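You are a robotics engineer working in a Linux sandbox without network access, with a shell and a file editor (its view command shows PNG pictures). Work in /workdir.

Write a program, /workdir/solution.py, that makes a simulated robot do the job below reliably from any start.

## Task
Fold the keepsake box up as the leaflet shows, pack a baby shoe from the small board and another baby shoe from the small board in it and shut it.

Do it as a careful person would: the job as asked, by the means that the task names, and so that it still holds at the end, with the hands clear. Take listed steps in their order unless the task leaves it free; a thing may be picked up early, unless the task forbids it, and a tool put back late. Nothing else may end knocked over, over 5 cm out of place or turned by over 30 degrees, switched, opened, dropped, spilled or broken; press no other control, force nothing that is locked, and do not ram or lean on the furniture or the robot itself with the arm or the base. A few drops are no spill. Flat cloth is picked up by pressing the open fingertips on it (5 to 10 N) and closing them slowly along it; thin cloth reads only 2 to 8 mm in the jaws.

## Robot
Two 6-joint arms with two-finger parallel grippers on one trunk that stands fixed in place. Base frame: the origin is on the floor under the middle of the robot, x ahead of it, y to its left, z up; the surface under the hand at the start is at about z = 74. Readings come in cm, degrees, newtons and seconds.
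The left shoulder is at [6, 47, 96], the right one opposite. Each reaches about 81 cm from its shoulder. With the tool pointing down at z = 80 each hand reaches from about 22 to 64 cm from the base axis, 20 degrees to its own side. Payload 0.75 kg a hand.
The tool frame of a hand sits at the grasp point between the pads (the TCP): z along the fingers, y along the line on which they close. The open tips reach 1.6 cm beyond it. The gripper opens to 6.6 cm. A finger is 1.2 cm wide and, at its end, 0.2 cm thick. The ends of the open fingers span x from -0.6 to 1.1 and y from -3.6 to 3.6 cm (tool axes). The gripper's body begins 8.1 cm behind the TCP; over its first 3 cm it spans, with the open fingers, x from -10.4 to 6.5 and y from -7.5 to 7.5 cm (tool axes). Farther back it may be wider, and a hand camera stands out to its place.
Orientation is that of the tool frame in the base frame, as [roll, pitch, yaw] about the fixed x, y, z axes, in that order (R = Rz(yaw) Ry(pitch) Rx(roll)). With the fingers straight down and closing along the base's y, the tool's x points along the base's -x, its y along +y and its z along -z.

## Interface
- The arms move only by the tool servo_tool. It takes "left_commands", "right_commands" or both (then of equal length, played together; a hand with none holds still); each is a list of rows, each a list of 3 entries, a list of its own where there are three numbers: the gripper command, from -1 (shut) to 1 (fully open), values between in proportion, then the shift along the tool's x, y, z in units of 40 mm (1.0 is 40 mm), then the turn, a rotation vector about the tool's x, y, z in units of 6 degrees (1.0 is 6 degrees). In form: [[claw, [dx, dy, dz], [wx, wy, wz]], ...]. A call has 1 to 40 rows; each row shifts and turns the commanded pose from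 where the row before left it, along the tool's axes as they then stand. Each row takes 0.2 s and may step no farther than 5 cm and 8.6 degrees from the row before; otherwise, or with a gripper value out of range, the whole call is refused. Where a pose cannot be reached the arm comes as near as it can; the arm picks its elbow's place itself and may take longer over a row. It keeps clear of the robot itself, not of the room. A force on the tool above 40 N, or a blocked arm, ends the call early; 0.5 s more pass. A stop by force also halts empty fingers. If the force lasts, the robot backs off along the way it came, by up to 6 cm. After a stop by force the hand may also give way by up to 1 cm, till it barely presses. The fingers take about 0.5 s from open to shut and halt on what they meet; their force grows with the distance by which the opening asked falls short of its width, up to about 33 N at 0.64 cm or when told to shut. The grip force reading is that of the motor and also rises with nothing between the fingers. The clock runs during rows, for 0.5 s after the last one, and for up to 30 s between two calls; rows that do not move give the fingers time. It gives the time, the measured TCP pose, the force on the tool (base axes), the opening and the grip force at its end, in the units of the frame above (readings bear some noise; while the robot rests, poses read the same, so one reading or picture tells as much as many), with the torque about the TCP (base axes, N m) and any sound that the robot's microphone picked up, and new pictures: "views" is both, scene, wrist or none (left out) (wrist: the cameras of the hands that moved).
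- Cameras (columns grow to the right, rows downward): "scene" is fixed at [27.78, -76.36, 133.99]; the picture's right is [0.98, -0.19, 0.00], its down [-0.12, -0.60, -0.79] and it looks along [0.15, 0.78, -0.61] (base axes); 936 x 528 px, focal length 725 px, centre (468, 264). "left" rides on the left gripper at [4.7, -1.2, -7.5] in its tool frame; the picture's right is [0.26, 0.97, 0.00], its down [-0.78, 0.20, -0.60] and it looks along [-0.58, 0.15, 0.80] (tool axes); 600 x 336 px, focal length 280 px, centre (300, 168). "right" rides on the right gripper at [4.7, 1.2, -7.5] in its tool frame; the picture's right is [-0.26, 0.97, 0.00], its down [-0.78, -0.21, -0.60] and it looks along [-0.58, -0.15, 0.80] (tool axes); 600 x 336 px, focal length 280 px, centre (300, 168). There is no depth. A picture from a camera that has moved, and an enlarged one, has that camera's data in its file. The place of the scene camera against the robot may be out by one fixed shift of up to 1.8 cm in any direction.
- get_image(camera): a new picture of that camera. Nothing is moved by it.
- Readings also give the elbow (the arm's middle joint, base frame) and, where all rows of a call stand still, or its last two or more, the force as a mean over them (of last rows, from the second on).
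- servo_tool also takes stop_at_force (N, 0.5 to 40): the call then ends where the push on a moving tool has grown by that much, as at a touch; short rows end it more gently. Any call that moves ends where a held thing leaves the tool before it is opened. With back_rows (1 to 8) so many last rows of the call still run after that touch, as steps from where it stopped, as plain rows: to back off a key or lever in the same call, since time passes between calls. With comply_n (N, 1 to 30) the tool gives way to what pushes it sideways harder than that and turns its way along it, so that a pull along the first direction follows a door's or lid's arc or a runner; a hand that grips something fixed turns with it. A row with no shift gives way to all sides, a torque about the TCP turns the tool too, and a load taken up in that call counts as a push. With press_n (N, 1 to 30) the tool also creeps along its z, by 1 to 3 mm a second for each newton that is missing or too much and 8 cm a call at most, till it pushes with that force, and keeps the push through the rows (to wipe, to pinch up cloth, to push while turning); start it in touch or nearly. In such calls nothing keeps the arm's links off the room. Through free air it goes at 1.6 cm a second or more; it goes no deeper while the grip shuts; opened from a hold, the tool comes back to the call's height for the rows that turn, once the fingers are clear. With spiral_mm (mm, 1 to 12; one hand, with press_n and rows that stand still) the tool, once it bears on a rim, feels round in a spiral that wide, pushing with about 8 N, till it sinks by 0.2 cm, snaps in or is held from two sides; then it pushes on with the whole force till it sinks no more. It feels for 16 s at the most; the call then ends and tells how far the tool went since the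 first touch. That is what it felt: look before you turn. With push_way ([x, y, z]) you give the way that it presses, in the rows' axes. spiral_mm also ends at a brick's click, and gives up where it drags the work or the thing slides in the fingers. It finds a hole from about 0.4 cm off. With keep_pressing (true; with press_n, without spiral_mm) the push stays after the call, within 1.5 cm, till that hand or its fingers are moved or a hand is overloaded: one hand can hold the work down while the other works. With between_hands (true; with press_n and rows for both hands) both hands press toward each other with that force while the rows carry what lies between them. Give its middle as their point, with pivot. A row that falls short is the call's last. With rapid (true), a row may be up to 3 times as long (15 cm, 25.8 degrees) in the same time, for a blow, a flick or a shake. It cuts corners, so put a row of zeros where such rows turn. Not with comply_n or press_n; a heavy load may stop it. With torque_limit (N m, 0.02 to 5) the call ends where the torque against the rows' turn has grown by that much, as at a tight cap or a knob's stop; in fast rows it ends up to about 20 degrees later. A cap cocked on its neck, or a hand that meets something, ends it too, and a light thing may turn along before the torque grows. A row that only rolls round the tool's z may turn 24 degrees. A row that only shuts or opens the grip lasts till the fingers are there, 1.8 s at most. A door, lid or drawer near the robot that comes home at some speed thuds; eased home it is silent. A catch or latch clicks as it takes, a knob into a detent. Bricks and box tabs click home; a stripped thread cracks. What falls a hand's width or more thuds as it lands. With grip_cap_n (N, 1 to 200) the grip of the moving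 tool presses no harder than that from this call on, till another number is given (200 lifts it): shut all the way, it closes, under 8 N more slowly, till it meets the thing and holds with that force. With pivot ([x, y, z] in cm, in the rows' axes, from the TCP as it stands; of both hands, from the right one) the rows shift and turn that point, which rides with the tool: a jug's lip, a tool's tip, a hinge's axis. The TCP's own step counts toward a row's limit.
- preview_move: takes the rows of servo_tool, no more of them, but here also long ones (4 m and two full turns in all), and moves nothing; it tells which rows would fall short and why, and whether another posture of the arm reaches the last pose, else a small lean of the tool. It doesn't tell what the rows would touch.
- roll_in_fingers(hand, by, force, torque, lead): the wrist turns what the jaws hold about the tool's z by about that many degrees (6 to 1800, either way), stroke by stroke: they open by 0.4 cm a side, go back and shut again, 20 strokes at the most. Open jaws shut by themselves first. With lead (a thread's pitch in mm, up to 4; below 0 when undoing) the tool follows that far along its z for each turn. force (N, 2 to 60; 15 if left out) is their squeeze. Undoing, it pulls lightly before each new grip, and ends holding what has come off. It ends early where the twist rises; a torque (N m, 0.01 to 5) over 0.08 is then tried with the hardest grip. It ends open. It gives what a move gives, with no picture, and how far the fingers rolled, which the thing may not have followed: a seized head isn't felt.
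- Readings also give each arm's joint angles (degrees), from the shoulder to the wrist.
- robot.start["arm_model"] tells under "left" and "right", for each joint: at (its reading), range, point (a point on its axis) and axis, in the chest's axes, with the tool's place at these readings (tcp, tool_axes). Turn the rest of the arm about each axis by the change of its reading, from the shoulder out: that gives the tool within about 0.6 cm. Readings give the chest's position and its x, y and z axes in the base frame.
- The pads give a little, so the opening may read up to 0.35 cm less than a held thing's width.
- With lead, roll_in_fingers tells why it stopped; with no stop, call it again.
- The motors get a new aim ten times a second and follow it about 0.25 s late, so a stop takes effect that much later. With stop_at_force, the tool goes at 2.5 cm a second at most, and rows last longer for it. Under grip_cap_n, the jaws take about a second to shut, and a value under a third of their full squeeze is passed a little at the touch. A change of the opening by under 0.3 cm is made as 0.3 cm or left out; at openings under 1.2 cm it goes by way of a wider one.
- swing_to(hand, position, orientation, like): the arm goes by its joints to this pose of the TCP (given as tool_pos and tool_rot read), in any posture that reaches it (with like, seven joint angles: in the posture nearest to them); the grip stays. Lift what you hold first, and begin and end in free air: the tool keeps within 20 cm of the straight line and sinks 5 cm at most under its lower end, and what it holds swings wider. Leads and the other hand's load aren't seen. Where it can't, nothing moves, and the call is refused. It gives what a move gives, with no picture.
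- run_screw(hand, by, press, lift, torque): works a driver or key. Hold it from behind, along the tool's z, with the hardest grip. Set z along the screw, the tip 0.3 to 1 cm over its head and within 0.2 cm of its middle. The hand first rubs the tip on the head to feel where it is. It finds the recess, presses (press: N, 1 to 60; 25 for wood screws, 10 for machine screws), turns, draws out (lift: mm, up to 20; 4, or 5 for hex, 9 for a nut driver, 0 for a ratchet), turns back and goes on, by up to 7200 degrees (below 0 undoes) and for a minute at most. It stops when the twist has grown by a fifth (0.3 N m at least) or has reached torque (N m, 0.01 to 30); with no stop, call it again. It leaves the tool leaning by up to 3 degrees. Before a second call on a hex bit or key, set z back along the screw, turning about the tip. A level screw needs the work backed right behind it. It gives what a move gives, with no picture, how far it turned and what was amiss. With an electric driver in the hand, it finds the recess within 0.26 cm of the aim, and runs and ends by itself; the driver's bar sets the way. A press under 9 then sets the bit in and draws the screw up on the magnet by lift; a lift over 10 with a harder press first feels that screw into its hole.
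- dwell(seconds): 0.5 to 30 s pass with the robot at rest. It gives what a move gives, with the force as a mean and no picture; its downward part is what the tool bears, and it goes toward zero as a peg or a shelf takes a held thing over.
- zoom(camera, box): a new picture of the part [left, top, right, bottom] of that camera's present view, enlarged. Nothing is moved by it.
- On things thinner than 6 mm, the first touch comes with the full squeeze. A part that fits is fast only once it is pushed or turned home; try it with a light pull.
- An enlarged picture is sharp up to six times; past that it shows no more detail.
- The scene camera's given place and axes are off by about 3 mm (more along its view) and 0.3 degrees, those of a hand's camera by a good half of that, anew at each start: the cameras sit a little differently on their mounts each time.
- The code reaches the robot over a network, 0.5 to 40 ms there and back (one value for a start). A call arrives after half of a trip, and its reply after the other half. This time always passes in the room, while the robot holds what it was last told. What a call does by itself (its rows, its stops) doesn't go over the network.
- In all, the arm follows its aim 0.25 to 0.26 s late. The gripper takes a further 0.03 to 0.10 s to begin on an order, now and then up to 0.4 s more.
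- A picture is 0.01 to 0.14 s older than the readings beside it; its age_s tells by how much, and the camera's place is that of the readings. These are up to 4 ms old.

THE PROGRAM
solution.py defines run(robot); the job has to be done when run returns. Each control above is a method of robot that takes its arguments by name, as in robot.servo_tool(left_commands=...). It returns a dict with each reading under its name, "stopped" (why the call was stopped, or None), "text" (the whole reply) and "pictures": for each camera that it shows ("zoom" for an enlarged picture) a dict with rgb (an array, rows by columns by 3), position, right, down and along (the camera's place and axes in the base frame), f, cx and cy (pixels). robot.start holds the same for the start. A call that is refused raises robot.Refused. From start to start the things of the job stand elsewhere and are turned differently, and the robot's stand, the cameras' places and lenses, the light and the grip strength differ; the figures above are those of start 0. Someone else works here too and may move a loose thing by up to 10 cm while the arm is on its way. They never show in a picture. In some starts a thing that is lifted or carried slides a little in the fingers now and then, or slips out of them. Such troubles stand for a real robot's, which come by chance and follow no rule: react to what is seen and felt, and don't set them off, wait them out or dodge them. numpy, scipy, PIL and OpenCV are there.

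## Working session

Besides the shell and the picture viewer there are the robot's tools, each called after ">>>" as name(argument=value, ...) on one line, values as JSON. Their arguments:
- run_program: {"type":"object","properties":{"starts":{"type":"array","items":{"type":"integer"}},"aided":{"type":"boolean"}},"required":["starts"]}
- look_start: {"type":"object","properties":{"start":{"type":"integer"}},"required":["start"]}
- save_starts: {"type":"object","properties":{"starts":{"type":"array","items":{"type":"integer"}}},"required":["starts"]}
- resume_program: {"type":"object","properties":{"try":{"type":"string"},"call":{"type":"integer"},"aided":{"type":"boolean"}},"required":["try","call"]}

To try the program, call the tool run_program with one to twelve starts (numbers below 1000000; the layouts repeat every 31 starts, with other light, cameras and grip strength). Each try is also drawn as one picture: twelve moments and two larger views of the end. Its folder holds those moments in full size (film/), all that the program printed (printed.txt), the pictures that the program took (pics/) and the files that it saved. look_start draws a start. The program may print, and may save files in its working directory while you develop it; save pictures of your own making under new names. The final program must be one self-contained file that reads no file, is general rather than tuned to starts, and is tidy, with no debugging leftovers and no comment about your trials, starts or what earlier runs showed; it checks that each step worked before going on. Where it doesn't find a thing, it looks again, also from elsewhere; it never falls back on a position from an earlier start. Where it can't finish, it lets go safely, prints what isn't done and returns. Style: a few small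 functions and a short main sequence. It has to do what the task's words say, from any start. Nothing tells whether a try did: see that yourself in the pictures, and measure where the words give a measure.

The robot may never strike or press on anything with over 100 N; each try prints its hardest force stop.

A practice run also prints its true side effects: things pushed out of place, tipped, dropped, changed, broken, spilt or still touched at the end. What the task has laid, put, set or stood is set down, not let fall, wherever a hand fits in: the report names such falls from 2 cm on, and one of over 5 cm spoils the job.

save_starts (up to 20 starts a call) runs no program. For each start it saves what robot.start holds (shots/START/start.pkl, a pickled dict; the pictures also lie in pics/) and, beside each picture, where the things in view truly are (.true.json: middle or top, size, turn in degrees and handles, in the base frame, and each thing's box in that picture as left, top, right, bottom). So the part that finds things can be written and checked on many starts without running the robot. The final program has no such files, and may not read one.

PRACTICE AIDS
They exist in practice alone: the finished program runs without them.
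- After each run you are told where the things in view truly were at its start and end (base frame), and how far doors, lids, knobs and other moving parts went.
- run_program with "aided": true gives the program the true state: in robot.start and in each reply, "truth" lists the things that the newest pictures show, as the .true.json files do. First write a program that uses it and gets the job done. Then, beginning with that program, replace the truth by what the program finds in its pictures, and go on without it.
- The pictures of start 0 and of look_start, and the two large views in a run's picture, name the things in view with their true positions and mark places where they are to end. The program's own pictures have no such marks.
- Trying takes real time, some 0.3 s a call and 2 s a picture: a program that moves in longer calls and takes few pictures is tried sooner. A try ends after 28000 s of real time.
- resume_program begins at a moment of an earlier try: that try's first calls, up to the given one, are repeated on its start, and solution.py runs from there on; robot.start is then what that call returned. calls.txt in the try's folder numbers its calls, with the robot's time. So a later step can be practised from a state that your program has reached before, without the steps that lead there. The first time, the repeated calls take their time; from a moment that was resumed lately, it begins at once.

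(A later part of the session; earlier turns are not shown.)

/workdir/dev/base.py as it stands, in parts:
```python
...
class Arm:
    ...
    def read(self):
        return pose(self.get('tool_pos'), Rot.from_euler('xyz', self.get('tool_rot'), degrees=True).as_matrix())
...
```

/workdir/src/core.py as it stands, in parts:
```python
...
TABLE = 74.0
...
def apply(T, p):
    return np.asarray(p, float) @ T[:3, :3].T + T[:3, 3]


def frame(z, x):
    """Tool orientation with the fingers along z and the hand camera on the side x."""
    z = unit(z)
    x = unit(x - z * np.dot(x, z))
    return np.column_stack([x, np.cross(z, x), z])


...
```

```bash
cd /workdir; cat src/model.py src/devhead.py src/steps.py src/devmain.py src/m1.py src/m2.py dev/b.sh
```

```text
# ---------------------------------------------------------------- the box
# Flat blank, base in the middle: x leads to the far side wall, y to the front wall.

CARD = 0.3


def mirrored(half):
    return half + [(-x, y) for x, y in half[::-1]]


def blank_panels():
    """Each panel's parent, a point of its crease, the way out from the crease, and its outline."""
    panels = {
        'base': (None, None, None, mirrored([(8.15, 8.15), (8.15, -8.15)])),
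        'front': ('base', (0, 8.15), Y, mirrored([(8.28, 13.66), (8.28, 8.15)])),
        'top': ('front', (0, 13.66), Y, mirrored([(7.9, 14.34), (7.9, 13.66)])),
        'inner': ('top', (0, 14.34), Y, mirrored([(7.57, 19.78), (7.9, 14.34)])),
        'back': ('base', (0, -8.15), -Y, mirrored([(8.28, -8.15), (8.28, -13.66)])),
        'lid': ('back', (0, -13.66), -Y, mirrored([(7.8, -13.66), (7.8, -28.97)])),
        'flap': ('lid', (0, -28.97), -Y, mirrored([(7.4, -28.97), (6.1, -33.5)])),
    }
    wing = [(7.8, -14.2), (9, -14.4), (10.3, -15.7), (11.5, -17.3), (12.45, -19.2), (12.45, -26.3), (7.8, -28.1)]
    ear = [(8.48, 7.8), (8.48, 13.75), (12.4, 13.75), (13.45, 11.9), (13.45, 7.8)]
    for side, s in (('far', 1), ('near', -1)):
        wall = [(8.15, 7.8), (13.65, 7.8), (13.65, -7.8), (8.15, -7.8)]
        panels[f'{side} wall'] = ('base', (s * 8.15, 0), s * X, [(s * x, y) for x, y in wall])
        panels[f'{side} wing'] = ('lid', (s * 7.8, -22.75), s * X, [(s * x, y) for x, y in wing])
        for end, e in (('front', 1), ('back', -1)):
            outline = [(s * x, e * y) for x, y in ear]
            panels[f'{side} {end} ear'] = (f'{side} wall', (s * 11, e * 7.8), e * Y, outline)
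    return panels


PANELS = blank_panels()


def placed(x, y, yaw):
    return pose([x, y, TABLE], rot(yaw * UP))


def crease(name):
    """A point of a panel's crease, the way out from it and the panel's length, in the flat blank."""
    _, point, out, outline = PANELS[name]
    return np.array([*point, CARD / 2]), out, np.max((np.array(outline) - point) @ out[:2])


class Box:
    """Where the box stands (x, y, yaw) and how far each crease is folded."""

    def __init__(self, place):
        self.place = np.array(place, float)
        self.angles = {name: 0. for name in PANELS if name != 'base'}

    def frame(self, name='base', angle=None):
        """Takes points of a panel from the flat blank to the robot's frame."""
        if name == 'base':
            return placed(*self.place)
        parent, point, out, _ = PANELS[name]
        angle = self.angles[name] if angle is None else angle
        return self.frame(parent) @ about(np.array([*point, CARD / 2]), angle * np.cross(out, UP))


import pickle, os
np.set_printoptions(precision=1, suppress=True, linewidth=200)
NAMES={'right side':'near wall','left side':'far wall','right front ear':'near front ear','left front ear':'far front ear','right back ear':'near back ear','left back ear':'far back ear','front wall':'front','wall top':'top','inner wall':'inner','back wall':'back','lid':'lid','right lid wing':'near wing','left lid wing':'far wing','lid flap':'flap'}
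OFF0 = {'left': [1.27,0.15,-0.12,-2.45,-1.14,-0.21], 'right': [-0.8,-0.15,-0.03,1.72,0.93,-2.71]}
def truth(r):
    o={}
    for t in r.get('truth') or []:
        if 'now' in t: o[NAMES[t['name'][13:]]]=t['now']
        if t['name']=='keepsake box': o['place']=[*t['centre'][:2],(t['yaw']+360)%360-180]; o['tilt']=t['tilt']
    return o
def short(o): return ' '.join(f"{''.join(w[0] for w in k.split()) if ' ' in k else k}{'g' if 'wing' in k else ''}={v:.0f}" for k,v in o.items() if k!='place' and abs(v)>.9)+f" {o.get('place')}"
RIG=[]
def log(tag,arm=None,box=None,only=None):
    r=RIG[0].last; s=''; t=truth(r)
    if only: t={k:v for k,v in t.items() if k in only or k in('place','tilt')}
    if arm: s=f"{apply(np.linalg.inv(box.frame())@arm.pose(),TIP)} F{np.array(arm.reading('ft_force'))} w{arm.reading('grip_width')}"
    print(f"#{RIG[0].robot.n}",tag,s,short(t))
def snap(name,P=None,half=22,cam='scene'):
    rig=RIG[0]
    if (getattr(rig.robot.r,'fake',0)==1): return
    if cam!='scene': c=rig.robot.get_image(camera=cam)['pictures'][cam]
    else:
        c=rig.start['pictures']['scene']; D=np.array(P)-c['position']; d=D@c['along']; x,y=D@c['right']/d*c['f']+c['cx'],D@c['down']/d*c['f']+c['cy']; w=half*c['f']/d
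        c=rig.robot.zoom(camera='scene',box=[int(v) for v in (max(0,x-w),max(0,y-w*.56),min(936,x+w),min(528,y+w*.56))])['pictures']['zoom']
    cv2.imwrite(name+'.png',c['rgb'][...,::-1])
class Counted:
    def __init__(s,r): s.r=r; s.n=0; s.start=r.start; s.Refused=r.Refused
    def __getattr__(s,k):
        def f(**a):
            s.n+=1; o=getattr(s.r,k)(**a)
            if o.get('stopped'): print('STOP',s.n,o['stopped'][:150])
            elif k=='servo_tool' and 'short' in o['text']: print('SHORT',s.n,[l for l in o['text'].split('\n') if 'short' in l][0][:200])
            return o
        return f
# ---------------------------------------------------------------- basic moves

CREASE_TORQUE = 23.     # N cm at which a long crease yields


def hover(arm, G, width, height=8):
    """Queue a move to a place above the pose G."""
    return arm.swing(pose(height * UP) @ G, width)


def withdraw(arm, height=8):
    """Queue a move off the work, straight up."""
    if arm.load.any():
        arm.stay(load=0)
    arm.free, arm.lead = True, np.zeros(3)
    return arm.shift(height * UP, step=1.5)


def park(arm):
    """Queue a move to the arm's own side, clear of the other arm."""
    return arm.swing(tool([36, arm.sign * 27, TABLE + 20], leaning(arm.sign * Y, 10, arm.sign * Y)))


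def press(arm, G, force):
    """Queue a gentle landing at the pose G that ends with the given push."""
    arm.to(pose(1.5 * UP) @ G, step=2).to(pose(.1 * UP) @ G, step=.5)
    return arm.stay(load=-force * UP, rows=3)


def touching(arm, p):
    """Pose of the shut fingertips at p, leaning toward the shoulder as far as the reach demands."""
    home = (arm.chain.points[1] - p) * [1, 1, 0]
    lean = np.degrees(np.arcsin(np.clip((np.linalg.norm(home) - 46) / 22, 0, .7)))
    return tool(p, leaning(home, lean, home))


def hold(box, arm, spot, lean=None, toward=None, force=13):
    """Press the shut fingertips on a spot of the flat card; with a lean, they leave room for the other hand."""
    B = box.frame()
    p, side = apply(B, [*spot, CARD]), B[:3, :3] @ (arm.sign * Y if toward is None else toward)
    G = touching(arm, p) if lean is None else tool(p, leaning(side, lean, -side))
    press(hover(arm, G, 0), G, force)
    return arm


def slide(rig, box, place, spots, force=10):
    """Drag the box to a place under the fingertips; spots maps each arm to its spot."""
    for arm, spot in spots.items():
        hold(box, arm, spot, force=force)
    rig.go()
    start, change = box.place, place - box.place
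    count = int(max(np.linalg.norm(change[:2]) / 3, abs(change[2]) / 8)) + 1
    lead = {arm: np.zeros(3) for arm in spots}
    for s in [*np.arange(1, count + 1) / count, 1]:
        box.place = start + s * change
        goals = {arm: apply(box.frame(), [*spot, CARD + .1]) for arm, spot in spots.items()}
        for arm, p in goals.items():
            arm.to(touching(arm, p + lead[arm]), rows=4)
        rig.go()
        for arm, p in goals.items():
            lead[arm] += np.clip(p - apply(arm.pose(), TIP), -1, 1) * [1, 1, 0]
    for arm in spots:
        arm.shift((apply(arm.pose(), TIP) - apply(arm.goal(), TIP)) * [1, 1, 0])


# ---------------------------------------------------------------- folding

# Stages of raising a panel: its angle; tilt, roll and yaw of the hand; push toward the crease; how far
# the fingertip is in from the edge and along it; and the number of moves.
WALK_UNDER = [(0, 4, 0, 11, 8, 0, 0, 0), (.6, 4, 0, 11, 8, 0, 0, 1), (1.15, 4, 24, 11, 8, 0, 0, 5),
              (1.15, 10, 24, -9, 8, 0, 0, 2), (1.15, 10, 4, -9, 8, 0, 0, 4), (1.15, 10, 4, 11, 8, 0, 0, 2),
              (1.15, 14, 24, 11, 8, 0, 0, 4), (2.6, 14, 24, 0, 8, 0, 0, 2)]
SWING_UP = [(21, 17, 18, 0, 6, 0, 0, 4), (35, 17, 18, 0, 5, 0, 0, 2), (55, 15, 20, 0, 2, .1, 0, 2), (90, 3, 24, 0, 0, 1, 1.2, 3)]
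CURL_UP = [(15, 22, 16, 0, 5, 0, 0, 3), (40, 38, 12, 0, 2, .5, 0, 4), (100, 25, 8, 0, 0, 1, -4, 7), (178, 25, 0, 0, 0, 1, -4.5, 8)]


def curled(angle):
    """How a bend of the inner wall's edge is shared among the three creases of the front."""
    front = np.interp(angle, [0, 40, 100, 116, 150, 180], [0, 25, 85, 91, 91, 84])
    inner = np.interp(angle, [0, 40, 100, 116], [0, 7, 7, 12])
    return dict(front=front, top=angle - front - inner, inner=inner)


def raise_panel(box, arm, name, lean, along, stages):
    """Walk one fingertip under the edge of a panel that lies on the table, and swing the panel up.

    The corners of the fingertip lift the cut edge in turn by friction, while the hand rolls toward `lean`
    and back, until the finger is under the card.
    """
    point, out, span = crease(name)
    edge = point + span * out + along * lean - CARD / 2 * UP
    B = box.frame()[:3, :3]
    upright = frame(-UP, -lean)
    finger = upright.T @ (OPEN / 2 * out)
    shares = curled if name == 'inner' else lambda angle: {name: angle}
    per_cm = 1 / (1 + .63 * (name == 'inner')) * 5.5 / span
    drop = 0

    def tip(T):
        return apply(T, TIP + finger) - abs(T[2, 0]) / 2 * UP

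    def hand(angle, tilt, roll, yaw, inset, aside=0):
        box.angles.update(shares(angle))
        p = apply(box.frame(name), edge - inset * out + aside * lean) + (drop + max(0, angle - 90) / 400) * UP
        R = B @ rot(yaw * np.cross(lean, out)) @ rot(tilt * np.cross(UP, out)) @ rot(roll * np.cross(UP, lean)) @ upright
        return pose(p - tip(pose(0, R)), R)

    G = hand(0, 4, 0, 11, -1)
    press(hover(arm, G, OPEN), G, 1.5).go(); log('down', arm, box, [name])
    drop = tip(arm.pose())[2] - TABLE
    arm.free = False
    arm.to(hand(0, 4, 0, 11, 0), load=-2 * B @ out, step=.3).stay(load=-8 * B @ out, rows=3).go(); log('push', arm, box, list(shares(0)))
    stages = [(angle * per_cm, *rest) for angle, *rest in WALK_UNDER] + stages
    for before, after in zip(stages, stages[1:]):
        for angle, tilt, roll, yaw, push, inset, aside, _ in np.linspace(before, after, after[-1] + 1)[1:]:
            G = hand(angle, tilt, roll, yaw, inset, aside)
            R = box.frame(name)[:3, :3]
            load = R @ (min(1, angle / 40) * 4 * UP - push * out)
            arm.follow(G, [R[:, 2]], load=load, step=.8, turn=3, rows=2)
        if angle>2*per_cm or name=='inner': log(f'arc{angle:.0f} lead{arm.lead@R[:,2]:.2f} r{(tip(arm.pose()) - tip(G)) @ R@out:.2f}', arm, box, list(shares(0))+['far front ear','near front ear'])
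    for _ in range(4 * (name != 'inner')):
        arm.follow(G, [R[:, 2]], rows=8)
        log(f'hold lead{arm.lead@R[:,2]:.2f}', arm, box, list(shares(0))+['far front ear','near front ear'])
    peaks = shares(angle)
    for angle in np.linspace(angle, springback(angle) - 10 - 30 * (name == 'inner'), 7)[1:]:
        arm.to(hand(angle, tilt, roll, 0, np.clip(angle / 60 - .7, 0, 1), aside), load=0, step=1.2)
    withdraw(arm).go(); log('rest', arm, box, list(shares(0))+['far front ear','near front ear'])
    box.angles.update({panel: springback(peak) for panel, peak in peaks.items()})


def springback(angle):
    """The angle at which a crease comes to rest after it was bent to the given one."""
    return max(0, .66 * angle - 10)


def fold_ear(box, arm, side, end, peak):
    """Take an ear in the jaws from above and turn it in about its crease."""
    s, e = (1 if side == 'far' else -1), (1 if end == 'front' else -1)
    name, wall = f'{side} {end} ear', f'{side} wall'
    spot = np.array([s * 11.1, e * 11.5, CARD / 2])
    found = apply(box.frame(name), spot + s * X)
    start, box.angles[wall] = box.angles[name], 87
    grip = tool(spot, frame(-s * X + .1 * (s + e > 0) * Y, s * e * Y))
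    jaws = box.frame(name) @ grip
    around = pose(.7 * (found - apply(jaws, TIP)) * [1, 1, 0]) @ jaws
    hover(arm, around, OPEN, 6).to(around, step=1.5).go(); log('around', arm, box, [name, wall])
    arm.free = False
    arm.to(jaws, width=0, rows=8).stay(rows=2).go(); log('clamp', arm, box, [name, wall])
    for angle in np.linspace(start, peak, 20)[1:]:
        arm.to(box.frame(name, angle) @ grip, turn=8)
    arm.go(); arm.rig.wait(7); log(f'peak{peak:.0f}', arm, box, [name, wall])
    for angle in np.linspace(peak, springback(peak), 10)[1:]:
        arm.to(box.frame(name, angle) @ grip, turn=8)
    arm.stay(width=4, rows=3).go(); log('open', arm, box, [name, wall])
    withdraw(arm, 6).go(); log('rest', arm, box, [name, wall])
    box.angles[name] = springback(peak)


def roll_over(rig, box):
    """Turn the top of the front wall in over the ears and pinch it until its tabs click into the floor."""
    arm, B = rig.left, box.frame()
    ALL=['front', 'top', 'inner','far wall','near wall','far front ear','near front ear','tilt']

    def jaws(front, top, inner, backed, clear=0):
        box.angles.update(front=front, top=top, inner=inner)
        inside = apply(box.frame('inner'), [-3.5, 18.6, -clear])
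        behind = apply(box.frame('front'), [-3.5, np.interp(front + top + inner, [185, 270], [12, 9.7]), 0])
        outside = backed * behind + (1 - backed) * (inside + B[:3, :3] @ [0, 5.4, -3.6])
        across = unit(outside - inside)
        R = rot(-np.interp(front + top + inner, [150, 230], [0, 10]) * across) @ frame(np.cross(across, B[:3, 0]), -B[:3, 0])
        return dict(G=tool((outside + inside) / 2, R), width=np.linalg.norm(outside - inside))

    found = [box.angles[name] for name in ('front', 'top', 'inner')]
    first = jaws(*found, 0, 1.5)
    hover(arm, first['G'], first['width'], 5).to(**first, step=1.5).go(); log('over', arm, box, ALL)
    stages = [  # angles of the three creases, share of the outer finger, push inward and down, moves
        (*found, 0, 0, 0, 0), (70, 60, 5, 0, 2, 1, 2), (80, 75, 8, 0, 3, 2, 2), (82, 85, 10, 1, 3, 4, 2),
        (90, 88, 10, 1, 4, 5, 2), (90, 93, 45, 1, 4, 6, 3), (90, 92, 70, 1, 4, 4, 2), (90, 90, 90, 1, 0, 2, 2)]
    for before, after in zip(stages, stages[1:]):
        for *angles, backed, inward, down, _ in np.linspace(before, after, after[-1] + 1)[1:]:
            arm.follow(**jaws(*angles, backed), load=-inward * B[:3, 1] - down * UP, step=.7, turn=3)
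        log(f'roll{np.array(angles)} lead{arm.lead}', arm, box, ALL)
        if after[1] in (88,93): snap(f'roll{after[1]}', apply(B, [0, 5, 4]), 16)
    arm.stay(width=0, rows=4).go(); log('pinch', arm, box, ALL); print([l for l in rig.last['text'].split('\n') if 'ound' in l or 'lick' in l], list(rig.last))
    arm.stay(width=4, load=0, rows=3).go(); log('open', arm, box, ALL)
    withdraw(arm, 10).go(); log('open', arm, box)


def drag(rig, box, place, front=11):
    left, right = rig.arms
    for _ in range(3):
        if np.all(np.abs(box.place - place) < [.8, 1.2, 3.5]):
            return
        B = placed(*(box.place + place) / 2)
        spots = {arm: (np.clip(36 - apply(B, [0, v, 0])[0], -4, 4), v) for arm, v in ((left, front), (right, -19))}
        slide(rig, box, np.array(place, float), spots)
        park(withdraw(right)); park(withdraw(left)).go(); look(rig, box); log('slid')


def fold_sides(rig, box):
    left, right = rig.arms
    drag(rig, box, [35, -9, 0])
    hold(box, left, (0, 1.5), 30).go()
    raise_panel(box, right, 'far wall', -Y, 2, SWING_UP + [(146, 6, 26, 0, 0, 1, 2, 6)])
    park(right); park(withdraw(left)).go(); look(rig, box)
    drag(rig, box, [40.5, -8.2, -12])
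    hold(box, right, (1, -2), 30).go()
    raise_panel(box, left, 'near wall', Y, 2, SWING_UP + [(146, 6, 26, 0, 0, 1, 2, 6)])
    park(left); park(withdraw(right)).go(); look(rig, box)


def fold_ears(rig, box):
    left, right = rig.arms
    for side, place, jobs in (('near', [38, -4.5, 0], ((right, 'back', left, (0, 12)), (left, 'front', right, (0, -12)))),
                              ('far', [33.5, -15.5, 0], ((right, 'front', left, (-3, 18)), (right, 'back', left, (-2, 12))))):
        drag(rig, box, place, 16)
        for arm, end, other, spot in jobs:
            hold(box, other, spot, 14).go()
            look(rig, box)
            fold_ear(box, arm, side, end, 155)
            park(arm); park(withdraw(other)).go()
    look(rig, box)


def fold_front(rig, box):
    left, right = rig.arms
    drag(rig, box, [35, -8.5, 0], 16)
    hold(box, right, (2, -3), 20).go()
    look(rig, box)
    raise_panel(box, left, 'inner', X, 1, CURL_UP)
    look(rig, box)
    roll_over(rig, box)
    park(left); park(withdraw(right)).go(); look(rig, box)


def look(rig, box):
    t=truth(rig.last)
    if 'place' in t: box.place=np.array(t['place'],float)
    box.angles.update({k:v for k,v in t.items() if k in box.angles})
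def setup(robot):
    robot=Counted(robot)
    if 'arm_model' not in robot.start or 'scene' not in robot.start.get('pictures',{}):
        s0=pickle.load(open('/workdir/shots/0/start.pkl','rb'))
        robot.start=dict(robot.start,arm_model=s0['arm_model'],pictures=s0['pictures']); robot.start.setdefault('chest position',s0['chest position'])
    rig=Rig(robot); RIG[:]=[rig]
    for a in rig.arms:
        a.offsets=np.array(OFF0[a.side])*(not (getattr(robot.r,'fake',0)==1))
    box=Box([41,-1.6,9]); RIG.append(box); look(rig,box)
    return rig,box
def refresh(rig,box):
    if not (getattr(rig.robot.r,'fake',0)==1):
        rig.last=dict(rig.last,truth=rig.robot.get_image(camera='scene')['truth'])
    look(rig,box)
def run(robot):
    rig,box=setup(robot)
    park(rig.left); park(rig.right).go(); refresh(rig,box)
    fold_sides(rig,box); log('SIDES')
    fold_ears(rig,box); log('EARS')
    fold_front(rig,box); log('FRONT')
def run(robot):
    rig,box=setup(robot); refresh(rig,box)
    if getattr(robot,'fake',0)==1: box.angles.update({'far wall':63,'near wall':63}); park(rig.left); park(rig.right).go()
    fold_ears(rig,box); log('EARS')
    fold_front(rig,box); log('FRONT')
#!/bin/bash
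cd /workdir; cat src/core.py src/model.py src/devhead.py src/steps.py src/devmain.py "$@" > solution.py; python3 -c "import solution"
```

```bash
cd /workdir; cat dev/fake.py; cat dev/fit0.py; cat dev/fit1.py; cat dev/mont.py; ls pics tmp | head -80
```

```text
import sys,pickle,numpy as np,importlib,io,contextlib
sys.path.insert(0,'/workdir'); sys.path.insert(0,'/workdir/dev')
import solution as S
from scipy.spatial import cKDTree
import itertools
def hullpts(a,b,n=6):
    out=[]
    for s in np.linspace(0,1,n):
        x0,x1,y0,y1,z=np.array(a)*(1-s)+np.array(b)*s
        for x in np.linspace(x0,x1,max(2,int(abs(x1-x0)/1.)+1)):
            for y in np.linspace(y0,y1,max(2,int(abs(y1-y0)/1.)+1)): out.append((x,y,z))
    return np.array(out)
def hand(w,side):
    s=1 if side=='right' else -1; P={}
    for f in (1,-1):
        P[f'finger{f}']=np.vstack([hullpts((-.2,.8,f*w/2,f*(w/2+.25),1.6),(-2.4,2.8,f*(w/2+.5),f*(w/2+2.9),-4.1),8),hullpts((-2.4,2.8,f*(w/2+.5),f*(w/2+2.9),-4.1),(-2.4,2.8,f*(w/2+.5),f*(w/2+2.9),-8.1),4)])
    P['rail']=hullpts((-2.6,2.6,-7.5,7.5,-8.1),(-2.6,2.6,-7.5,7.5,-10.6),3)
    P['body']=hullpts((-3,3,-3,3,-10.6),(-3,3,-3,3,-23),10)
    P['cam']=hullpts((3.4,6.5,s*1.2-1.3,s*1.2+1.3,-7.2),(3.4,6.5,s*1.2-1.3,s*1.2+1.3,-10.2),3)
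    P['mount']=hullpts((-10.8,-2,-2.5,2.5,-8.3),(-10.8,-2,-2.5,2.5,-14),5)
    return np.vstack(list(P.values())),np.concatenate([[k]*len(v) for k,v in P.items()])
SG=np.array(list(itertools.product((1,-1),repeat=6))).T
def phantom(ch,q):
    T,J=ch.jacobian(q); J=J.copy(); J[:3]/=100
    return np.linalg.norm((np.linalg.inv(J.T)[:3]*(S.LAG+[0,.008*q[1],0,0,0,0])/S.GIVE)@SG,axis=0).max()
class Fake:
    fake=1
    class Refused(Exception): pass
    def __init__(s,n,state=None):
        s.start=pickle.load(open(f'/workdir/shots/{n}/start.pkl','rb')); s.ch={a:S.Chain(s.start,a) for a in('left','right')}
        s.q={a:np.array(s.start[a+'_joint angles'])[S.JOINTS] for a in s.ch}; s.w={a:6.6 for a in s.ch}; s.T={a:s.ch[a].forward(s.q[a]) for a in s.ch}; s.n=0; s.t=0; s.trace=[]
        s.start=dict(s.start,**s.reply())
    def reply(s):
        r={'stopped':None,'text':''}
        for a in s.ch:
            r[a+'_tool_pos']=s.ch[a].forward(s.q[a])[:3,3]; r[a+'_joint angles']=np.insert(s.q[a],2,0); r[a+'_grip_width']=max(s.w[a],.3); r[a+'_ft_force']=np.zeros(3)
        return r
    def dwell(s,seconds): s.t+=seconds; return s.reply()
    def servo_tool(s,left_commands=None,right_commands=None,**o):
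        s.n+=1; C={'left':left_commands,'right':right_commands}; W={}
        def warn(k,v,txt):
            if k not in W or v<W[k][0]: W[k]=(v,txt)
        n=len(left_commands or right_commands); s.t+=.2*n+.5
        for i in range(n):
            pts={}
            for a in s.ch:
                if C[a]:
                    c,d,r=C[a][i]; assert np.linalg.norm(d)*4<5 and np.linalg.norm(r)*6<8.6,(s.n,d,r)
                    s.T[a]=s.T[a]@S.pose(np.array(d)*4,S.rot(np.array(r)*6)); s.w[a]=(c+1)*3.3
                    s.q[a],m=s.ch[a].inverse(s.T[a],s.q[a]); q=s.q[a]
                    if m>.1: warn(a+'miss',-m,f'{a} miss {m:.1f}')
                    if abs(q[4])<7: warn(a+'pitch',abs(q[4]),f'{a} pitch {q[4]:.0f}')
                    ph=phantom(s.ch[a],q)
                    if ph>33.5: warn(a+'ph',-ph,f'{a} phantom {ph:.0f} q{q.round(0)} at {s.T[a][:3,3].round(0)}')
                    if abs(q[5])>168: warn(a+'roll',-abs(q[5]),f'{a} roll {q[5]:.0f}')
                    d=np.linalg.norm(s.T[a][:3,3]-20*s.T[a][:3,2]-s.ch[a].points[1])
                ar=[x for x in S.RIG[0].arms if x.side==a][0]
                T=s.ch[a].forward(s.q[a]-(ar.bend+S.LAG*ar.way)*1) if ar.load.any() else s.T[a]
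                P,N=hand(s.w[a],a); P=S.apply(T,P); pts[a]=(P,N)
                if C[a]:
                    k=(P[:,0]<19)&(P[:,2]<84)
                    if k.any(): warn(a+'stand',P[k,0].min(),f'{a} {N[k][0]} near stand x={P[k,0].min():.1f} z={P[k,2].min():.1f}')
                    lf=51+(P[:,2]-74)*.5-P[:,0]; k=(lf<-2.1)&(abs(P[:,1])<20)
                    if k.any(): warn(a+'leaf',lf[k].min(),f'{a} {N[k][0]} leaflet {lf[k].min():.1f}')
                    body=np.array(['finger' not in x for x in N])
                    if P[body,2].min()<75.5: warn(a+'table',P[body,2].min(),f'{a} body z {P[body,2].min():.1f}')
                    k=(P[:,1]>17)&(P[:,2]<79)
                    if k.any(): warn(a+'shoe',P[k,2].min(),f'{a} {N[k][0]} in shoe zone y={P[k,1].max():.1f} z={P[k,2].min():.1f}')
            d,j=cKDTree(pts['left'][0]).query(pts['right'][0],distance_upper_bound=3); k=d.argmin()
            if d[k]<1.6: warn('hands',d[k],f"hands {d[k]:.1f} L.{pts['left'][1][j[k]]} R.{pts['right'][1][k]} row{i}/{n}")
        if W:
            f=sys._getframe(); st=[]
            while f:
                if f.f_code.co_filename.endswith('solution.py') and f.f_code.co_name not in('f','go','run'): st.append(f'{f.f_code.co_name}:{f.f_lineno}')
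                f=f.f_back
            print('!!',s.n,'<'.join(st),'; '.join(v[1] for v in W.values()),file=sys.stderr)
        return s.reply()
if __name__=='__main__':
    f=Fake(int(sys.argv[1]) if len(sys.argv)>1 else 0)
    with contextlib.redirect_stdout(io.StringIO()) as o:
        try: S.run(f)
        except S.Failure as e:
            import traceback; print('FAIL',e,[f'{x.name}:{x.lineno}' for x in traceback.extract_tb(e.__traceback__)][2:],file=sys.stderr)
    print('calls',f.n,'time',f.t, o.getvalue().strip().split('\n')[-1][:200])
import sys; sys.path.insert(0,'/workdir/dev')
from base import *
from scipy.ndimage import map_coordinates
HALF=[(0,19.78),(2.8,19.78),(2.9,20.05),(6.05,20.05),(6.15,19.78),(7.57,19.78),(7.9,14.3),(7.9,13.66),(8.28,13.66),(8.28,8.0),(8.48,8.0),(8.48,13.75),(12.4,13.75),(13.45,11.9),(13.45,7.9),(13.65,7.9),
(13.65,-7.9),(13.45,-7.9),(13.45,-11.9),(12.4,-13.75),(8.48,-13.75),(8.48,-8),(8.28,-8),(8.28,-13.66),(7.85,-13.66),(7.85,-14.2),(9.0,-14.4),(10.3,-15.7),(11.5,-17.3),(12.45,-19.2),(12.45,-26.3),(7.9,-28.1),(7.9,-28.95),(7.4,-28.95),(6.1,-33.5),(0,-33.5)]
def outline(half=HALF,step=.5):
    P=np.array(half+[(-u,v) for u,v in half[::-1]],float); pts=[];nr=[]
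    for a,b in zip(P[:-1],P[1:]):
        L=np.linalg.norm(b-a)
        if L<1.5 or (abs(a[0]-b[0])<.01 and 8.2<abs(a[0])<8.5): continue
        t=(b-a)/L
        for s in np.linspace(.4,L-.4,max(2,int(L/step))): pts.append([*(a+t*s),0]); nr.append([-t[1],t[0],0])
    return np.array(pts),np.array(nr)
def campose(c):
    R=Rot.from_matrix(np.column_stack([c['right'],c['down'],c['along']])).as_matrix(); return pose(c['position'],R)
def proj(C,c,P):
    Q=(P-C[:3,3])@C[:3,:3]; z=np.maximum(Q[...,2],1e-3)
    return np.stack([Q[...,0]/z*c['f']+c['cx'],Q[...,1]/z*c['f']+c['cy']],-1),Q[...,2]
def feats(c):
    im=cv2.GaussianBlur(c['rgb'].astype('f4'),(0,0),.6); s=im.sum(2)+30
    return (im[...,1]-im[...,0])/s,(im[...,0]-im[...,2])/s
def samp(im,xy): return map_coordinates(im,[xy[...,1]-.5,xy[...,0]-.5],order=1,cval=np.nan)
def match(c,F,C,P,N,rad):
    x,d=proj(C,c,P); n=proj(C,c,P+.1*N)[0]-x
    t=proj(C,c,P+.1*np.cross(N,UP))[0]-x; t/=np.linalg.norm(t,axis=1)[:,None]+1e-9
    m=np.stack([-t[:,1],t[:,0]],1); m*=np.sign((m*n).sum(1))[:,None]
    s=np.arange(-rad-4,rad+4.1,.5); X=x[:,None]+s[None,:,None]*m[:,None]
    g=samp(F[0],X); w=samp(F[1],X)
    inn=g[:,2:-14]; out=g[:,14:-2]; ok=(inn>.07)&(out<.02)&(w[:,16:]>.05)
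    gr=np.where(ok,g[:,7:-9]-g[:,9:-7],0); gr=np.nan_to_num(gr)
    sc=gr*np.exp(-.5*(s[8:-8]/rad)**2); k=sc.argmax(1); i=np.arange(len(P))
    good=(gr[i,k]>.02)&(d>2)
    kk=np.clip(k[:,None]+np.arange(-3,4),0,gr.shape[1]-1); G=np.nan_to_num(g[:,7:-9]-g[:,9:-7]); ww=np.maximum(G[i[:,None],kk],0)+1e-9
    return x+((s[8:-8][kk]*ww).sum(1)/ww.sum(1))[:,None]*m,m,good
def fitcam(c,P,N,C0,rads=(40,30,20,14,10,6,4,3,3),sig=(1.,4.)):
    F=feats(c); C=C0.copy(); 
    for rad in rads:
        y,m,good=match(c,F,C,P,N,rad)
        for it in range(3):
            def res(C): return ((proj(C,c,P[good])[0]-y[good])*m[good]).sum(1)
            r=res(C); J=np.stack([(res(mv(C,np.eye(6)[i]*.01))-r)/.01 for i in range(6)],1)
            sg=max(.5,rad/4); w=1/(1+(r/sg)**2)/sg**2/4
            pr=np.r_[C[:3,3]-C0[:3,3],logr(C[:3,:3]@C0[:3,:3].T)]; W=np.diag([1/sig[0]**2]*3+[1/sig[1]**2]*3)
            H=J.T@(J*w[:,None])+W
            C=mv(C,-np.linalg.solve(H,J.T@(w*r)+W@pr))
    return C,r,H,(y[good],m[good],P[good])
def mv(C,d): return pose(C[:3,3]+d[:3],rotv(d[3:])@C[:3,:3])
if __name__=='__main__':
    import glob
    for f in sorted(glob.glob('runs/006*/d.pkl')):
        D=pickle.load(open(f,'rb')); B=pose([*D['box']['centre'][:2],74.3],rotv([0,0,D['box']['yaw']+180]))
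        P,N=outline(); P=P@B[:3,:3].T+B[:3,3]; N=N@B[:3,:3].T; ims=[]; acc=0;cnt=0
        for p in D['pics']:
            c=p['c']; C0=campose(c); C,r,H,mt=fitcam(c,P,N,C0)
            Tt=C@np.linalg.inv(C0)@p['T']; sd=np.sqrt(np.diag(np.linalg.inv(H)))
            p['C']=C;p['H']=H;p['mt']=mt;p['ok']=np.median(abs(r))<.5 and len(r)>40
            print(p['side'][0],np.round(p['q']).astype(int),len(r),round(np.median(abs(r)),2),'dcam',C[:3,3]-C0[:3,3],'dtcp',Tt[:3,3]-p['T'][:3,3],'rot',logr(C[:3,:3]@C0[:3,:3].T),'tool',logr(p['T'][:3,:3].T@Tt[:3,:3]),'sd',sd[:3].max().round(2))
            if p['ok'] and sd[:3].max()<.15:
                V,U=np.meshgrid(np.arange(22,-36,-1/30),np.arange(15,-15,-1/30)); Q=np.stack([U,V,0*U],-1)@B[:3,:3].T+B[:3,3]
                x,d=proj(C,c,Q); x=(x-.5).astype('f4'); w=cv2.remap(c['rgb'],x[...,0],x[...,1],cv2.INTER_CUBIC).astype('f4')
                m=((w.max(2)-w.min(2))>35)&(d>1); wt=m/np.maximum(d,5)**4; acc=acc+w*wt[...,None]; cnt=cnt+wt
        pickle.dump(D,open(f[:-5]+'e.pkl','wb'))
    o=(acc/(cnt[...,None]+1e-12)).clip(0,255).astype('u1')[...,::-1].copy()
    for u,v in HALF:
        for s in (1,-1): cv2.circle(o,(int((22-v)*30),int((15-s*u)*30)),2,(0,0,255),-1)
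    cv2.imwrite('tmp/a.png',o)
import sys; sys.path.insert(0,'/workdir/dev')
from fit0 import *
from scipy.optimize import least_squares
import glob
def grav(K,q):
    T,pts,axs=K.chain(q); g=np.array([0,0,-9.81])
    m=[(1,.8,(pts[1]+pts[2])/2),(2,.35,(pts[2]+pts[3])/2),(3,.4,(pts[3]+pts[4])/2),(4,.12,(pts[4]+pts[5])/2),(5,.7,T[:3,3]-10*T[:3,2]-T[:3,0])]
    return np.array([sum(mm*np.dot(axs[j],np.cross((p-pts[j])/100,g)) for k,mm,p in m if k>=j) for j in range(6)])
for f in sorted(glob.glob('runs/006*/e.pkl')):
  D=pickle.load(open(f,'rb'))
  for side in ('left','right'):
    K=Kin(D['start'],side); ps=[p for p in D['pics'] if p['side']==side and p['ok']]
    for p in ps:
        p['qm']=K.ik(p['T'],p['q'])[0]; p['g']=grav(K,p['qm']); p['M']=np.linalg.inv(p['T'])@campose(p['c']); p['Ls']=np.linalg.cholesky(p['H']-np.diag([1]*3+[1/16]*3)+1e-4*np.eye(6)).T
    c0=np.array(D['box']['centre'])
    for name,use in (('off',[0]),('off+mount',[0,1]),('off+mount+grav',[0,1,2]),('off+mount+base',[0,1,3]),('all',[0,1,2,3]),('off+mount+sign',[0,1,4])):
        def errs(x):
            out=[]
            for p in ps:
                C=K.fk(p['qm']+x[:6]+x[12:18]*p['g']+x[24:30]*np.tanh(p['g']*30))@p['M']@pose(x[6:9],rotv(x[9:12]))
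                C=pose(x[18:21],np.eye(3))@pose(c0,rotv(x[21:24]))@pose(-c0,np.eye(3))@C
                out.append(np.r_[C[:3,3]-p['C'][:3,3],logr(C[:3,:3]@p['C'][:3,:3].T)])
            return np.array(out)
        sg=np.r_[[5]*6,[.3,.3,.3,.4,.4,.4],[3]*6,[.5,.5,.5,1,1,1],[2]*6].astype(float)
        for k in range(5):
            if k not in use: sg[k*6:k*6+6]=1e-3
        if 3 not in use: sg[18:20]=.04; sg[23]=.3
        def res(x):
            return np.r_[np.concatenate([p['Ls']@e for p,e in zip(ps,errs(x))]),x/sg]
        s=least_squares(res,np.zeros(30),loss='soft_l1',x_scale=sg); e=errs(s.x)
        print(f[5:16],side,name,round(s.cost),'med err',np.median(abs(e),0),'|',*[s.x[k*6:k*6+6] for k in use])
import sys,cv2,numpy as np
cols=int(sys.argv[1]); w=int(sys.argv[2]); ims=[]
import os
for f in [f for f in sys.argv[3:] if os.path.exists(f)]:
    im=cv2.imread(f); im=cv2.resize(im,(w,int(w*.564)),interpolation=cv2.INTER_AREA)
    im=(255*(im/255.)**.75).astype('u1')
    cv2.putText(im,f.split('/')[-1][:-4],(4,16),0,.55,(0,0,255),2); ims.append(im)
while len(ims)%cols: ims.append(ims[0]*0)
cv2.imwrite('/workdir/tmp/a.png',np.vstack([np.hstack(ims[i:i+cols]) for i in range(0,len(ims),cols)]))
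pics:

tmp:
a.png
b.png
cond.py
f1.py
fr.py
geo.py
k.py
m0.png
m12.png
m16.png
m4.png
m8.png
ov.py
r1.py
r2.py
rect.py
tab.py
top.py
```

View /workdir/start0/pics/000_scene.png

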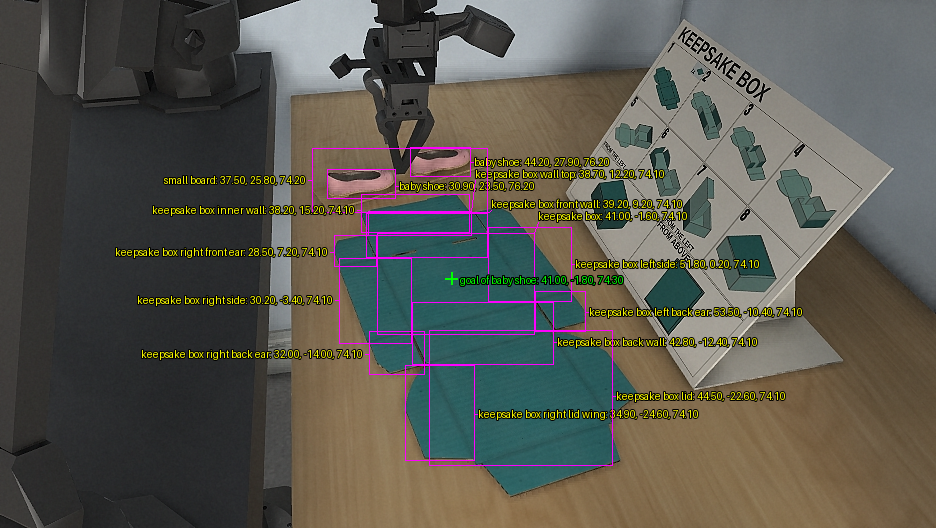

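```bash
cd /workdir; python3 - <<'E'
s=open('src/steps.py').read()
s=s.replace("""        behind = apply(box.frame('front'), [-3.5, np.interp(front + top + inner, [185, 270], [12, 9.7]), 0])
""","""        behind = apply(box.frame('front'), [-3.5, 8 + min(4, inside[2] - TABLE - np.interp(inner, [10, 60], [1, 0])), 0])
""")
open('src/steps.py','w').write(s)
E
dev/b.sh src/m1.py; python3 dev/fake.py 0
```

```text
calls 231 time 507.2999999999995 #235 FRONT   None!! 65 raise_panel:457<fold_sides:553 left phantom 34 q[ 64.  58.  58.  -4.  63. 155.] at [32. -3. 74.]
!! 66 follow:214<raise_panel:464<fold_sides:553 left phantom 34 q[ 62.  56.  57.  -5.  62. 156.] at [34. -3. 76.]
!! 167 raise_panel:457<fold_front:575 left finger1 in shoe zone y=17.5 z=77.0
!! 210 raise_panel:472<fold_front:575 hands 1.5 L.finger-1 R.rail row0/19
```

>>> run_program(starts=[0], aided=true)

```text
start 0: the program ran to its end; ended at 559 s after 250 calls; force stops 0; side effects: none; picture: runs/040_start0/film.png
truly, at the start (base frame, cm): keepsake box middle [41.0, -1.6, 74.1], turned -171.0 degrees; baby shoe middle [44.2, 27.9, 76.2], turned -68.0 degrees; keepsake box inside top [41.0, -1.8, 74.3], turned -171.0 degrees; baby shoe middle [30.9, 23.5, 76.2], turned -73.0 degrees; keepsake box right side middle [30.2, -3.4, 74.1], turned to -0.0 degrees (shut 90.0, open 0.0); keepsake box right back ear middle [32.0, -14.0, 74.1], turned to 0.0 degrees (shut 90.0, open 0.0); keepsake box back wall middle [42.8, -12.4, 74.1], turned to -0.0 degrees (shut 90.0, open 0.0); keepsake box right front ear middle [28.5, 7.2, 74.1], turned to -0.0 degrees (shut 90.0, open 0.0); keepsake box right lid wing middle [34.9, -24.6, 74.1], turned to 0.0 degrees (shut 90.0, open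 0.0); keepsake box lid middle [44.5, -22.6, 74.1], turned to 0.0 degrees (shut 90.0, open 0.0); keepsake box front wall middle [39.2, 9.2, 74.1], turned to -0.0 degrees (shut 90.0, open 0.0); keepsake box left side middle [51.8, 0.2, 74.1], turned to -0.0 degrees (shut 90.0, open 0.0); keepsake box left back ear middle [53.5, -10.4, 74.1], turned to 0.0 degrees (shut 90.0, open 0.0); keepsake box wall top middle [38.7, 12.2, 74.1], turned to -0.0 degrees (shut 90.0, open 0.0); small board middle [37.5, 25.8, 74.2], turned -71.0 degrees; keepsake box inner wall middle [38.2, 15.2, 74.1], turned to -0.0 degrees (shut 90.0, open 0.0)
truly, at the end (base frame, cm): keepsake box middle [35.1, -9.6, 74.1], turned -179.0 degrees; baby shoe middle [44.2, 27.9, 76.2], turned -68.0 degrees; keepsake box inside top [35.1, -9.7, 74.3], turned -179.0 degrees; baby shoe middle [30.9, 23.5, 76.2], turned -73.0 degrees; small board middle [37.5, 25.8, 74.2], turned -71.0 degrees; keepsake box left back ear middle [40.5, -17.7, 76.9], turned to 83.1 degrees (shut 90.0, open 0.0); keepsake box lid middle [35.4, -30.9, 74.1], turned to -0.0 degrees (shut 90.0, open 0.0); keepsake box back wall middle [35.2, -20.5, 74.1], turned to 0.0 degrees (shut 90.0, open 0.0); keepsake box left lid wing middle [45.2, -31.1, 74.2], turned to 0.4 degrees (shut 90.0, open 0.0); keepsake box right lid wing middle [25.6, -31.4, 74.2], turned to 0.7 degrees (shut 90.0, open 0.0); keepsake box right back ear middle [24.4, -20.5, 74.5], turned to 0.2 degrees (shut 90.0, open 0.0); keepsake box lid flap middle [35.5, -40.8, 74.2], turned to 0.4 degrees (shut 90.0, open 0.0); keepsake box left side middle [43.3, -9.5, 76.9], turned to 89.2 degrees (shut 90.0, open 0.0); keepsake box wall top middle [35.0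, -1.7, 79.8], turned to 69.7 degrees (shut 90.0, open 0.0); keepsake box right side middle [24.2, -9.7, 74.5], turned to 6.6 degrees (shut 90.0, open 0.0); keepsake box inner wall middle [35.0, -2.1, 77.2], turned to 108.7 degrees (shut 90.0, open 0.0)
truly, parts that move: keepsake box right side turns from 90 (shut) to 0 (open) degrees: -0 at the start, -0 to 24.5 on the way, 6.6 at the end; keepsake box right back ear turns from 90 (shut) to 0 (open) degrees: 0 at the start, 0 to 0.2 on the way, 0.2 at the end; keepsake box back wall turns from 90 (shut) to 0 (open) degrees: -0 at the start, -1.3 to 0.2 on the way, 0 at the end; keepsake box right front ear turns from 90 (shut) to 0 (open) degrees: -0 at the start, -0 to 0.2 on the way, 0.1 at the end; keepsake box right lid wing turns from 90 (shut) to 0 (open) degrees: 0 at the start, 0 to 0.8 on the way, 0.7 at the end; keepsake box lid turns from 90 (shut) to 0 (open) degrees: 0 at the start, -0.2 to 0.1 on the way, -0 at the end; keepsake box front wall turns from 90 (shut) to 0 (open) degrees: -0 at the start, -1.3 to 92.7 on the way, 89.8 at the end; keepsake box left side turns from 90 (shut) to 0 (open) degrees: -0 at the start, -0 to 141.7 on the way, 89.2 at the end
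2] w6.61 inner=5 top=5 front=87 ffe=89 [35.1, -9.6, 1.0]
#226 arc178 lead-0.53 r-0.28 [-3.5  0.9  7.5] F[ 1.5 -1.7  4.2] w6.57 inner=19 top=72 front=88 ffe=94 [35.1, -9.6, 1.0]
#227 rest [-3.7 11.  18.7] F[ 0.9  0.6 -1.2] w6.61 ffe=85 inner=6 front=51 top=34 [35.1, -9.6, 1.0]
#228 over [-3.5 15.7  7.8] F[-0.1 -1.6  0.8] w6.61 inner=6 top=34 fw=84 front=51 ffe=85 nw=7 [35.1, -9.6, 1.0]
#230 roll[70. 60.  5.] lead[0.2 0.  0. ] [-3.6  9.4  7.1] F[-0.7  3.1  1.5] w6.61 top=48 inner=8 front=77 fw=84 ffe=87 nw=7 [35.1, -9.6, 1.0]
#232 roll[80. 75.  8.] lead[ 0.4  0.2 -0. ] [-3.6  7.   5.5] F[-1.5  2.6  3.4] w6.61 top=62 inner=12 front=88 fw=84 ffe=93 nw=7 [35.1, -9.6, 1.0]
#234 roll[82. 85. 10.] lead[0.6 0.4 0.1] [-3.6  6.3  4.9] F[-1.8  2.6  3.8] w5.28 top=73 inner=16 front=91 fw=86 ffe=98 nw=7 [35.1, -9.6, 1.0]
#236 roll[90. 88. 10.] lead[0.5 0.4 0.2] [-3.4  5.8  4.5] F[-1.1  4.7  6.1] w5.24 top=72 inner=28 front=91 fw=87 ffe=98 nw=7 [35.1, -9.6, 1.0]
STOP 240 stopped in row 1 (left hand): the held thing left the tool; the commanded pose is now the measured one
#240 roll[90. 93. 45.] lead[-0. -0. -0.] [-3.5  6.4  2.5] F[ 0.9 -1.1  2.4] w3.76 inner=38 top=99 front=90 fw=90 ffe=92 nw=7 [35.1, -9.6, 1.0]
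STOP 242 stopped in row 2 (left hand): the held thing left the tool; the commanded pose is now the measured one
#243 roll[90. 92. 70.] lead[0.  0.2 0. ] [-3.6  7.   1.8] F[ 3.1 -5.4  0.3] w2.39 inner=62 front=90 top=98 fw=90 ffe=90 nw=7 [35.1, -9.7, 1.0]
#245 roll[90. 90. 90.] lead[ 0.1  0.4 -0.5] [-3.5  7.7  1.9] F[ 0.9 -4.4  2.2] w1.03 inner=108 front=90 top=70 fw=89 ffe=90 nw=7 [35.1, -9.7, 1.0]
#246 pinch [-3.5  7.8  1.9] F[ 0.7 -3.3  1.8] w0.8 inner=110 front=90 top=70 fw=89 ffe=90 nw=7 [35.1, -9.7, 1.0]
[] ['stopped', 'text', 't', 'left_tool_pos', 'left_tool_rot', 'left_ft_force', 'left_mean force', 'left_wrist_torque', 'left_grip_width', 'left_grasp_force', 'left_joint angles', 'left_elbow', 'right_tool_pos', 'right_tool_rot', 'right_ft_force', 'right_mean force', 'right_wrist_torque', 'right_grip_width', 'right_grasp_force', 'right_joint angles', 'right_elbow', "left joints allow a turn about the tool's z of", 'chest position', 'chest axes', 'truth', 'pictures']
#247 open [-3.2  8.   1.9] F[-0.8  2.  -0.4] w3.95 inner=109 front=90 top=70 fw=89 ffe=90 nw=7 [35.1, -9.6, 1.0]
#248 open [-3.4  8.4 11. ] F[ 1.1 -0.4 -1.6] w3.95 fbe=83 fw=89 top=70 inner=109 front=90 ffe=90 nw=7 [35.1, -9.6, 1.0]
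#250 FRONT  fbe=83 fw=89 top=70 nw=7 inner=109 [35.1, -9.6, 1.0]
```

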